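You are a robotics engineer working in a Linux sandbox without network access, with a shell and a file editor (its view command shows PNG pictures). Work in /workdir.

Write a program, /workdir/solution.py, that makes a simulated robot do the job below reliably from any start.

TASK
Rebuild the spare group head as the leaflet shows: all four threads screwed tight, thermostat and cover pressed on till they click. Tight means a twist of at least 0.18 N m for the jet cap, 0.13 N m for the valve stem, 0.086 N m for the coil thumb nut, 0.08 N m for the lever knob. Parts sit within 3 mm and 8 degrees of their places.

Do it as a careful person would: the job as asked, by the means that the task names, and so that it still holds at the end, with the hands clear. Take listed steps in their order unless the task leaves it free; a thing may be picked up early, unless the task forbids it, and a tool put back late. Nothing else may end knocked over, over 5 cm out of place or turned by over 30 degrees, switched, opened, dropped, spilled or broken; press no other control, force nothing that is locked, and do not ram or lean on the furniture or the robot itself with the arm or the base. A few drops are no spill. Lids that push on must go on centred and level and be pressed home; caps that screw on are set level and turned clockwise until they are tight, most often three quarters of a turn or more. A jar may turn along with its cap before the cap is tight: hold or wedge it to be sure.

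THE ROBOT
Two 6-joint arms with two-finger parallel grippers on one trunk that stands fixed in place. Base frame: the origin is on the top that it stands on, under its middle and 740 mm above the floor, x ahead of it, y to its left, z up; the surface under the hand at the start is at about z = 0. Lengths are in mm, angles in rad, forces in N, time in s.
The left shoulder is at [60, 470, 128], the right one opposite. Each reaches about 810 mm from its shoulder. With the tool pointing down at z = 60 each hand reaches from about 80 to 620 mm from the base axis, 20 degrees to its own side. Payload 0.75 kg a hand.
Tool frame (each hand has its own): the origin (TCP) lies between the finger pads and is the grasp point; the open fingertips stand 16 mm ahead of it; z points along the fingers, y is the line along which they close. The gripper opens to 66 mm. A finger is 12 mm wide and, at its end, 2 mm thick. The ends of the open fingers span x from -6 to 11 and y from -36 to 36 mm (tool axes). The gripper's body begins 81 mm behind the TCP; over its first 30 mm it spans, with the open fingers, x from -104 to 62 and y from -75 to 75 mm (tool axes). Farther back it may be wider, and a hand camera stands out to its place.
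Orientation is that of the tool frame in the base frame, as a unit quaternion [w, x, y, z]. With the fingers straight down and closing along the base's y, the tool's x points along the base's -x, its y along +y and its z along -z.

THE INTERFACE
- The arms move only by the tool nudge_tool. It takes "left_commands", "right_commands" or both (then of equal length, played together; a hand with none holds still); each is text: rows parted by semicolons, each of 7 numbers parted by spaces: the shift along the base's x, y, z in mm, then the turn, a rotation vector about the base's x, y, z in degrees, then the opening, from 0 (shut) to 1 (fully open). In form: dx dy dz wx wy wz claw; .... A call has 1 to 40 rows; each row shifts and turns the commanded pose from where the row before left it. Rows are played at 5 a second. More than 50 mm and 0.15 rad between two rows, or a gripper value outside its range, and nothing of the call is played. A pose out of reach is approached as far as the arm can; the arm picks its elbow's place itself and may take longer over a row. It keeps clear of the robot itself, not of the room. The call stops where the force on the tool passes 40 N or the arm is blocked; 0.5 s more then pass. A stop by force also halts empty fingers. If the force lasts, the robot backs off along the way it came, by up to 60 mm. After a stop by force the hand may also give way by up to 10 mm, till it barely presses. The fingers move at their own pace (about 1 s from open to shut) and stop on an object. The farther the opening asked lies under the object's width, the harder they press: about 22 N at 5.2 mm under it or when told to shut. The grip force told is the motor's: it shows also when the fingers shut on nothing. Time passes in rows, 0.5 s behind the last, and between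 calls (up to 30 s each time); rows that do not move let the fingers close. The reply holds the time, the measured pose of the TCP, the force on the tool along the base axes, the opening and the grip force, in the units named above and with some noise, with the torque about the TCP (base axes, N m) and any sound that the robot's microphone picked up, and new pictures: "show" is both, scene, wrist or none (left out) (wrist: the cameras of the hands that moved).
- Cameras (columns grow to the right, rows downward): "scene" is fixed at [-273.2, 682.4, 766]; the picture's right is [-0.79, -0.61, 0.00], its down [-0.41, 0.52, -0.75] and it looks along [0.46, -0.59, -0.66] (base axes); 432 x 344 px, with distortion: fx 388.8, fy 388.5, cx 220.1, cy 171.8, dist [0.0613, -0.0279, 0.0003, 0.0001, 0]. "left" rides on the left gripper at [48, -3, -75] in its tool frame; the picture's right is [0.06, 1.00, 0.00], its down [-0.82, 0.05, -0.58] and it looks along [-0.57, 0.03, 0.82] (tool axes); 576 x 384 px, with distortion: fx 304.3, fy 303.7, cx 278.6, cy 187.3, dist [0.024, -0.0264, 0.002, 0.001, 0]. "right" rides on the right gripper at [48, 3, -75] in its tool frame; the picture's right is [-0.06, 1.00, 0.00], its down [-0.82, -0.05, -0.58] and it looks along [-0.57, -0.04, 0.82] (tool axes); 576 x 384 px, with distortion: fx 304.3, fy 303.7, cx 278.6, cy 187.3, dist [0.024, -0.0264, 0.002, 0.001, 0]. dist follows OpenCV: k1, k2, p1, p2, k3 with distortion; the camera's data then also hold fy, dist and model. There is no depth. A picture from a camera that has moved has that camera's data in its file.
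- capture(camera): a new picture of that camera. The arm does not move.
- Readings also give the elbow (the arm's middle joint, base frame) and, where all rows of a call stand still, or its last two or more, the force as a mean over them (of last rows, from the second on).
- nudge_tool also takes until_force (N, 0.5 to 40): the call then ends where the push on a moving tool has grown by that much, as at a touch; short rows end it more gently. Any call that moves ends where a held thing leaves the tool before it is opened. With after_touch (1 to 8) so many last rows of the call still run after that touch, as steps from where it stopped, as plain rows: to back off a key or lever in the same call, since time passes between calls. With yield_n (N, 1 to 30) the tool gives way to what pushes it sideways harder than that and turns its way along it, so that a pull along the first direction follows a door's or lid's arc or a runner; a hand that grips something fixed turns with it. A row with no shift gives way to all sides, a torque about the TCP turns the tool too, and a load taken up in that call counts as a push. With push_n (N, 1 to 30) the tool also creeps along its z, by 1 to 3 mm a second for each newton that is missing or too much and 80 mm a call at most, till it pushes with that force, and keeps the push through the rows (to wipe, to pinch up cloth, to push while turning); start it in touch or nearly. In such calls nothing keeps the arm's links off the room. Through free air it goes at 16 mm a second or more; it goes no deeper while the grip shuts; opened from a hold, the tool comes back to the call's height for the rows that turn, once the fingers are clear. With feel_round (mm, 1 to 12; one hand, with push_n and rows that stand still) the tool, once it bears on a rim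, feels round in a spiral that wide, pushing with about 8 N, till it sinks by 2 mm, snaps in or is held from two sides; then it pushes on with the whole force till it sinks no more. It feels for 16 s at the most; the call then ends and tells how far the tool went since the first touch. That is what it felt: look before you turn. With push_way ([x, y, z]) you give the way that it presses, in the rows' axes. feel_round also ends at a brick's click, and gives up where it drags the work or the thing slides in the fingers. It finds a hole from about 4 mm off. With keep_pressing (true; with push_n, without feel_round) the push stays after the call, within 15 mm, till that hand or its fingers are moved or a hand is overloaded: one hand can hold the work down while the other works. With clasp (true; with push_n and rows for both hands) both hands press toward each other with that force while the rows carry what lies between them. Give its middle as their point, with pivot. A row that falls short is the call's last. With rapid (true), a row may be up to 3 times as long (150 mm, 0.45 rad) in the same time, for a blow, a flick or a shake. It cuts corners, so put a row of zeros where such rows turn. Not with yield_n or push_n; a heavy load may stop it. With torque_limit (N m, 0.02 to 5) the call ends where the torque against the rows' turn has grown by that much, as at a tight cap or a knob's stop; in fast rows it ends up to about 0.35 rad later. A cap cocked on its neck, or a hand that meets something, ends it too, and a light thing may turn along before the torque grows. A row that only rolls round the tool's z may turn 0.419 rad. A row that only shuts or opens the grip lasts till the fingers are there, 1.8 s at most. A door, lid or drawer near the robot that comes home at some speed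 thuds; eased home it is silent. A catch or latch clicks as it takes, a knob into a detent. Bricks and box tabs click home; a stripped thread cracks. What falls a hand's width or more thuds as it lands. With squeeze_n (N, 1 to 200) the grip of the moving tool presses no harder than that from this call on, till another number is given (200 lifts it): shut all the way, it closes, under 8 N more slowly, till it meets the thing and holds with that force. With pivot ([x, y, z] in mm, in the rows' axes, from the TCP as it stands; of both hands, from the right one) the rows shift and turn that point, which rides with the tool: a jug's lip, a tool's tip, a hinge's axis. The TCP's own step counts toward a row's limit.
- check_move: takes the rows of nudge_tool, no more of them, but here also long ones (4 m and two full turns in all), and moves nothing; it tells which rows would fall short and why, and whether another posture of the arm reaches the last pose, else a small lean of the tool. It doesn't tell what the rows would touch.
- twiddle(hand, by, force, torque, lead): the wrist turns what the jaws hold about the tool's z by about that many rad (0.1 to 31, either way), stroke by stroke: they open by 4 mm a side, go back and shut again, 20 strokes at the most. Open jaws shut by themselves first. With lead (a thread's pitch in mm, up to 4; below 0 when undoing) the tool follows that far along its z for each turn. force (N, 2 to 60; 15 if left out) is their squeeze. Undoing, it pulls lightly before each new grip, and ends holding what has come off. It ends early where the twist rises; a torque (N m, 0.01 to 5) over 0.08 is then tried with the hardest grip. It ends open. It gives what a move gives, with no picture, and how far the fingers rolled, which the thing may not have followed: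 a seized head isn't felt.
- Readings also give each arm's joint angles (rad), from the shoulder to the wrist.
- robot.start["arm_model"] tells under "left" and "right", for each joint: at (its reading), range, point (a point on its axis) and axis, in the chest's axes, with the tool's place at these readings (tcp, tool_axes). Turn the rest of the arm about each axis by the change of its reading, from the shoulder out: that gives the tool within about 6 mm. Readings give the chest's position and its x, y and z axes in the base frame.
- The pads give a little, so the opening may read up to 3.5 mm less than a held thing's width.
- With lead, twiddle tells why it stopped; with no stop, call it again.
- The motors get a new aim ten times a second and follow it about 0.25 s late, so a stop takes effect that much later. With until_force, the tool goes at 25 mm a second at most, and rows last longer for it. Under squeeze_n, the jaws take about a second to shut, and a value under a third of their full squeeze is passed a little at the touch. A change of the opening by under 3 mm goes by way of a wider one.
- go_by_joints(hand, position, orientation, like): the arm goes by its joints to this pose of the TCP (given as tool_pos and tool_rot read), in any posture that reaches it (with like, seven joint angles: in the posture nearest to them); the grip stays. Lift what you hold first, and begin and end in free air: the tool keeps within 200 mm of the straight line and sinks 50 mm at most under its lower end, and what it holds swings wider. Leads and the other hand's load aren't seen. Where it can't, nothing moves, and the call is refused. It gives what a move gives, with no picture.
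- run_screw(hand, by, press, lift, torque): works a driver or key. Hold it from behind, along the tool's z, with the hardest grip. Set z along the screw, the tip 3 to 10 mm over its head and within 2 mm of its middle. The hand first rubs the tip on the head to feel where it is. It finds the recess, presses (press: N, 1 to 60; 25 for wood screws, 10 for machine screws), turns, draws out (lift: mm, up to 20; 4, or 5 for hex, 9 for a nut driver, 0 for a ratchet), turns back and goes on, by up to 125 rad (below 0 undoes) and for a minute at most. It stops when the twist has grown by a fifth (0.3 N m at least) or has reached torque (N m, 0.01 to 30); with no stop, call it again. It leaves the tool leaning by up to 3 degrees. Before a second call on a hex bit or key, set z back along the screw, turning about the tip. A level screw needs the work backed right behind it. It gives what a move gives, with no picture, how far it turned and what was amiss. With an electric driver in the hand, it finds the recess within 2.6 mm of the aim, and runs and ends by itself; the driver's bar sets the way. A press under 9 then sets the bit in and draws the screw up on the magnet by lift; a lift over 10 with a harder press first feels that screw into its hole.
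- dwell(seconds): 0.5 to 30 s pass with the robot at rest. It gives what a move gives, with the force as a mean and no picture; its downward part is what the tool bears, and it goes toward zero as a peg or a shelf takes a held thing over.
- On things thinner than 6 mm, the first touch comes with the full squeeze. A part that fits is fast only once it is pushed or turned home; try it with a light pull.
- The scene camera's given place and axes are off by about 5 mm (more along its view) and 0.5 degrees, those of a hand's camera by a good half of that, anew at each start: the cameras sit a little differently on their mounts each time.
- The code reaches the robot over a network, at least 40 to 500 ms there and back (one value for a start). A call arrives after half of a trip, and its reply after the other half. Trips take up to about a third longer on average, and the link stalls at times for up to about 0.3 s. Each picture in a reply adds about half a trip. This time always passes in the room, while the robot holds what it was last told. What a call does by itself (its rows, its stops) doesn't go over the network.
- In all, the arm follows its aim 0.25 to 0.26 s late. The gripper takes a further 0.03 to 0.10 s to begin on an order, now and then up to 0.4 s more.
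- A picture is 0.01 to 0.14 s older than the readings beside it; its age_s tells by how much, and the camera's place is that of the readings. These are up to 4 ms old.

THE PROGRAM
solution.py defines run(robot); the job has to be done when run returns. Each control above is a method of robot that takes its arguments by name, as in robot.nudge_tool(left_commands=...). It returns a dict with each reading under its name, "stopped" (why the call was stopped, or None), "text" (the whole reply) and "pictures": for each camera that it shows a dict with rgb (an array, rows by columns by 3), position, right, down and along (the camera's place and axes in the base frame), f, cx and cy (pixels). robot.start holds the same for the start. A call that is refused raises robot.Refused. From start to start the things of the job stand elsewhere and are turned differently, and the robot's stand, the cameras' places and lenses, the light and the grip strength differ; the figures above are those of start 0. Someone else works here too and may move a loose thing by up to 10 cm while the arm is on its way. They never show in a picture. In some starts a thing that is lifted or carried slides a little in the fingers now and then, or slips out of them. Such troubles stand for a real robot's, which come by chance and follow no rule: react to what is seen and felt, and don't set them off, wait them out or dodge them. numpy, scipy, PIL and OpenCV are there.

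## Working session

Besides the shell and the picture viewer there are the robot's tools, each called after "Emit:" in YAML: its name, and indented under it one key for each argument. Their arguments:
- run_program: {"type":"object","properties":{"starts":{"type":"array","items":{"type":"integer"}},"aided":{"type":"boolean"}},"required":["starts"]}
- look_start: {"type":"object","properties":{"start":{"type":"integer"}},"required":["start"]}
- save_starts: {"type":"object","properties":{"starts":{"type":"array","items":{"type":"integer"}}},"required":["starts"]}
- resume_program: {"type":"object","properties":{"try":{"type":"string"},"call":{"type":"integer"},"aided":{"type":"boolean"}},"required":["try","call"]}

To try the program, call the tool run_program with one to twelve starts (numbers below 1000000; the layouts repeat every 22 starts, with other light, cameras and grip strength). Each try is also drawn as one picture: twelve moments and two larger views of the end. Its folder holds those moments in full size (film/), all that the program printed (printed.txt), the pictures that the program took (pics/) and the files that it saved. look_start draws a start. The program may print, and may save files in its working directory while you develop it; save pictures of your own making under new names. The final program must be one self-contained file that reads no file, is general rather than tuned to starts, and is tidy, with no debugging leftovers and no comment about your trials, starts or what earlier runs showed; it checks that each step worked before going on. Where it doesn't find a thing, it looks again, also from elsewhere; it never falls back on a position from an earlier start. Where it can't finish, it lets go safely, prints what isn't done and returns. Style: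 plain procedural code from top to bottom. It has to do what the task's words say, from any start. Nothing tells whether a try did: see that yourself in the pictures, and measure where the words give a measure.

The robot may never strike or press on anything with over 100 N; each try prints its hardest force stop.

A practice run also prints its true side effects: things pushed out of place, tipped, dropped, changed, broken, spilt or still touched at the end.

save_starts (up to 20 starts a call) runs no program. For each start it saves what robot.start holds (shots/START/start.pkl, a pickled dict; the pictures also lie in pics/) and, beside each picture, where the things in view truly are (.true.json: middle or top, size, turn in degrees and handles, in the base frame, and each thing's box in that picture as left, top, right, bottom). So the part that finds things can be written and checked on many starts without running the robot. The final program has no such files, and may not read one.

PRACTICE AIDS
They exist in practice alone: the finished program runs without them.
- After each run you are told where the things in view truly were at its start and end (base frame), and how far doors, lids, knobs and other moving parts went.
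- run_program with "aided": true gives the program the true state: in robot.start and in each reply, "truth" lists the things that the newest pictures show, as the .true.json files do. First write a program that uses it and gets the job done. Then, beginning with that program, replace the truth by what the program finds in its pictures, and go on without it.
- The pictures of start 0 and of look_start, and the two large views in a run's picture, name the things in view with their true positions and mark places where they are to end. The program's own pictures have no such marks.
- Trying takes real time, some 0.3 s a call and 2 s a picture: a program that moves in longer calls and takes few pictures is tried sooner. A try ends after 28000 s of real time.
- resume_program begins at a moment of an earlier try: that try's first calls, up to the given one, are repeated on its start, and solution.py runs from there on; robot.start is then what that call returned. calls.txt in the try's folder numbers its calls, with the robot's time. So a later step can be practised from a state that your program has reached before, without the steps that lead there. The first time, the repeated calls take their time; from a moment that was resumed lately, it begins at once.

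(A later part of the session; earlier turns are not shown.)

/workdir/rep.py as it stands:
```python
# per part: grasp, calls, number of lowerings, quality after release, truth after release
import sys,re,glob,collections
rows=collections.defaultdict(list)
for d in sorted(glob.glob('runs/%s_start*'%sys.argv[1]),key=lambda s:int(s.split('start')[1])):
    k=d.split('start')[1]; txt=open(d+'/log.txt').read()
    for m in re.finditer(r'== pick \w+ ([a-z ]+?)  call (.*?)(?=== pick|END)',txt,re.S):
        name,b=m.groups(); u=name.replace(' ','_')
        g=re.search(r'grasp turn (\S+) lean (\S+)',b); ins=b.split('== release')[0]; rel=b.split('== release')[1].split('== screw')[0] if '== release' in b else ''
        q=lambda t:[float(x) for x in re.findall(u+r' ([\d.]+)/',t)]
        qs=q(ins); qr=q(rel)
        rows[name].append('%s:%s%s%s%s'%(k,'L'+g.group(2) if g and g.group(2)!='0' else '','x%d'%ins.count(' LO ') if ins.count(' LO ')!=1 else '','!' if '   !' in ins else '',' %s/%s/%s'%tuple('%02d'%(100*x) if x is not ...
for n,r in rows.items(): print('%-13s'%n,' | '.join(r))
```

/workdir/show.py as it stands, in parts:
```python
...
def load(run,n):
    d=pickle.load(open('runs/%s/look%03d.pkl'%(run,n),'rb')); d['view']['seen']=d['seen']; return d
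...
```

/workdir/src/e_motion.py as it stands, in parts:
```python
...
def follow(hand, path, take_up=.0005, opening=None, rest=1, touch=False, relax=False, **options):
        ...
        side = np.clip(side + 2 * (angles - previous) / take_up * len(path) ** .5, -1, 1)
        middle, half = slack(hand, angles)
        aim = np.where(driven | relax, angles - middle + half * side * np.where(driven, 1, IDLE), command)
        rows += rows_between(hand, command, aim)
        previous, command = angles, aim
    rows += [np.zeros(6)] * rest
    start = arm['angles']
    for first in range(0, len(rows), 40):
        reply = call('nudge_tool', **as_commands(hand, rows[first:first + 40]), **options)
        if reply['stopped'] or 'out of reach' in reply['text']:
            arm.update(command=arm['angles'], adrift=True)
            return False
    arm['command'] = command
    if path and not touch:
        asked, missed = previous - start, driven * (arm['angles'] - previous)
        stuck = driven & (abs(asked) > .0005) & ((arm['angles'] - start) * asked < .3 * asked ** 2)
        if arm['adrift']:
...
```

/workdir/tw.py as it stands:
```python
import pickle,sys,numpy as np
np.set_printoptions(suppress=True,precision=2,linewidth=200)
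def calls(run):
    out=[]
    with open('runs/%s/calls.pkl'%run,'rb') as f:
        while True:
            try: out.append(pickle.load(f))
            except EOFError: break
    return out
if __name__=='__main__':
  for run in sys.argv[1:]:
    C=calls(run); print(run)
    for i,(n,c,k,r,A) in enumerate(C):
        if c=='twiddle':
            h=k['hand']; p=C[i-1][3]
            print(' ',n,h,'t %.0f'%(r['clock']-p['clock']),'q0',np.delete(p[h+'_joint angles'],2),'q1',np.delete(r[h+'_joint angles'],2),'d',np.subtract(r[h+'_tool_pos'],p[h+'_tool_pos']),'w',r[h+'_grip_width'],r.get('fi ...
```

```bash
cd /workdir; f(){ echo "### $1 $2"; sed -n "/== pick .* $2/,/$3/p" runs/017_start$1/log.txt | sed -E 's/ +/ /g; s/\[ /[/g; s/ rot [-0-9. ]* lead//; s/nudge_tool//; s/\{\}//' | cut -c1-${4:-125}; }; f 0 "valve seal" Trouble; f 5 "valve stem" Trouble; f 3 "jet cap" Trouble; f 8 jacket Trouble | head -12
```

```text
### 0 valve seal
== pick left valve seal call 27 t 71
 grasp turn -60 lean 0 checks 1
 28 l TR t77 z40.9 err 1.22 -0.40 1.43 +++00+ w54.8 F[-0.3, -0.7, 1.5]
 LOOK 16 call 28 mat 0.56/152 valve_seal 0.73/133
 29 l st t79 z25.9 err -0.10 -1.25 0.44 +++0-- w34.9 F[-0.1, 0.6, 1.1]
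 30 l st t80 z15.2 err -0.67 -1.24 -0.24 0++0-- w34.9 F[-0.2, -1.1, 1.3]
 31 fingers 0.0 -> 24.4 F22.2
 32 l st t82 z32.7 err 0.04 1.74 -1.51 0--0+- w24.4 F[0.5, 0.2, -1.9]
== insert left valve seal call 32 t 82
 ! 33  {'show': 'wrist'} stopped in row 10 (left hand): the held thing left the tool; the commanded pose is now the measured 
 33 l TR t85 z94.0 err -64.00 69.57 7.45 0++000 w0.1 F[0.2, -3.1, -0.1]
NOTE Trouble valve seal the valve seal slipped out of the fingers
### 5 valve stem
== pick left valve stem call 197 t 354
 grasp turn -15 lean 0 checks 1
 198 l TR t359 z89.5 err -0.30 -0.02 0.31 0+++-- w56.5 F[-0.6, 0.3, 1.3]
 LOOK 50 call 198 mat 0.53/163 valve_stem 0.67/145
 199 l st t360 z74.5 err 0.61 0.14 0.24 ++++-- w36.3 F[0.0, -1.3, 1.2]
 200 l st t363 z12.3 err -0.63 -1.11 0.09 0+++-- w36.3 F[0.1, -0.4, 2.2]
 201 fingers 0.0 -> 26.2 F28.7
 202 l st t365 z30.1 err -0.39 2.70 -2.41 0--++- w26.2 F[1.0, -0.3, -3.2]
== insert left valve stem call 202 t 365
 ! 203  {'show': 'wrist'} stopped in row 13 (left hand): the held thing left the tool; the commanded pose is now the measured
 203 l TR t368 z122.1 err -27.82 41.49 -4.03 0++++- w0.0 F[1.2, -3.5, 0.9]
NOTE Trouble valve stem the valve stem slipped out of the fingers
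### 3 jet cap
== pick left jet cap call 89 t 179
 grasp turn 15 lean 18 checks 3
 90 l TR t186 z60.0 err 1.31 -2.52 -0.78 ++++0+ w55.8 F[0.0, -1.0, 2.4]
 LOOK 31 call 90 mat 0.56/217 jet_cap 0.00/75 plunger 0.44/66 spring 0.28/43 thermostat 0.14/6
 91 l st t188 z45.0 err -0.74 -0.62 0.06 +++0-+ w36.2 F[0.8, 0.4, 2.6]
 92 l st t189 z22.3 err -0.43 -0.56 -0.21 -++00+ w36.2 F[-0.4, 0.1, 2.2]
 93 fingers 0.0 -> 0.1 F17.6
NOTE Trouble jet cap the fingers missed the jet cap
### 8 jacket
== pick right jacket call 512 t 855
 grasp turn -180 lean 0 checks 1
 513 r TR t859 z110.0 err -0.85 1.28 -0.17 0++00- w32.1 F[0.0, -0.1, 2.4]
 LOOK 96 call 513 jacket 0.06/206
 514 r st t861 z95.0 err 0.64 1.03 -0.44 -++00- w12.2 F[-0.4, 0.5, 2.1]
 ! 515   stopped in row 5 (right hand): the force on the tool passed its limit at 57 N (the readings are from after the stop)
 515 r st t862 z70.3 err 0.12 4.37 17.74 0++0-+ w14.3 F[-0.3, -2.3, 5.3]
 ! 516   stopped in row 4 (right hand): the force on the tool passed its limit at 42 N (the readings are from after the stop)
 516 r st t864 z70.0 err 1.03 4.52 18.56 0++0-+ w14.1 F[0.0, -2.7, 4.2]
 517 r st t866 z79.0 err -0.18 4.16 9.23 +++--+ w12.1 F[-2.4, 0.5, 12.4]
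 ! 518   stopped in row 3 (right hand): the force on the tool passed its limit at 50 N (the readings are from after the stop)
```

```bash
cd /workdir; cat > tr.py <<'E'
# truth track of a thing: tr.py RUN word lo hi
from tw import *
run,word,lo,hi=sys.argv[1],sys.argv[2],int(sys.argv[3]),int(sys.argv[4]); last=None
for n,c,k,r,A in calls(run):
    t=r.get('truth')
    if t and lo<=n<=hi:
        s=' | '.join('%s y%d t%d'%([round(v) for v in x['centre']],x.get('yaw',0),x.get('tilt',0)) for x in t if word in x['name'])
        if s!=last: print(n,'t%.0f'%r['clock'],s,'w',r['left_grip_width'],r.get('heard',''))
        last=s
E
python3 tr.py 017_start0 seal 20 45; python3 tr.py 017_start5 stem 100 200; python3 tr.py 017_start3 "jet cap" 0 100; python3 tr.py 017_start8 jacket 0 600|head -8;  python3 tr.py 017_start2 "jet cap" 80 100;python3 tr.py 017_start2 "washer" 380 420
```

```text
20 t62 [143, -7, 85] y-90 t1 | [12, 188, 17] y-90 t0 w 25.2 
21 t64 [143, -6, 73] y-90 t3 | [12, 188, 17] y-90 t0 w 25.2 
22 t65 [143, -6, 65] y-90 t2 | [12, 188, 17] y-90 t0 w 25.2 
25 t68 [143, -6, 64] y-91 t0 | [12, 188, 17] y-90 t0 w 32.0 
31 t81 [143, -6, 64] y-91 t0 | [12, 188, 18] y-90 t1 w 24.4 
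32 t82 [143, -6, 64] y-91 t0 | [12, 190, 34] y-90 t1 w 24.4 
33 t85 [143, -6, 64] y-91 t0 | [15, 190, 17] y-90 t21 w 0.1 
42 t108 [143, -6, 64] y-91 t0 | [15, 191, 17] y-90 t22 w 10.4 
100 t198 [64, 194, 38] y-91 t0 w 36.7 
182 t332 [64, 195, 38] y-92 t0 w 9.4 
1 t2 [68, 343, 23] y-90 t0 w 66.1 
16 t54 [69, 344, 23] y-90 t0 w 24.9 
35 t89 [69, 345, 23] y-90 t0 w 24.3 
56 t122 [70, 347, 23] y-91 t0 w 11.0 
90 t186 [13, 319, 23] y-92 t0 w 55.8 
1 t2 [223, -241, 48] y-89 t0 w 65.8 
513 t859 [210, -278, 48] y-89 t0 w 59.5 
515 t862 [209, -277, 50] y-89 t2 w 59.5 
516 t864 [208, -278, 48] y-91 t0 w 59.5 
519 t869 [206, -278, 48] y-94 t0 w 59.5 
521 t871 [206, -278, 48] y-93 t0 w 59.5 
522 t873 [206, -277, 49] y-94 t1 w 59.5 
523 t874 [205, -277, 49] y-94 t1 w 59.5 
80 t161 [69, 345, 23] y-90 t0 w 14.2 
87 t176 [70, 345, 23] y-91 t0 w 25.4 
88 t177 [69, 347, 38] y-90 t0 w 25.4 
89 t182 [175, 1, 134] y-85 t1 w 25.4 
90 t184 [175, 1, 111] y-85 t1 w 25.4 
91 t185 [175, 0, 109] y-85 t1 w 25.4 
92 t186 [176, 1, 107] y-85 t1 w 25.4 
93 t188 [176, 2, 99] y-85 t2 w 25.4 
94 t190 [176, 1, 85] y-85 t0 w 25.4 
380 t611 [191, 274, 17] y-91 t0 w 14.5 
```

```bash
cd /workdir
export OPENBLAS_NUM_THREADS=1; python3 - <<'E'
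import pickle,cv2,numpy as np
ims=[pickle.load(open('runs/017_start%d/look%03d.pkl'%a,'rb'))['view']['rgb'][:,:,::-1] for a in ((3,7),(3,8),(0,18),(3,33))]
cv2.imwrite('v/a.png',np.vstack([np.hstack(ims[:2]),np.hstack(ims[2:])]))
E
```

```text
(no output)
```

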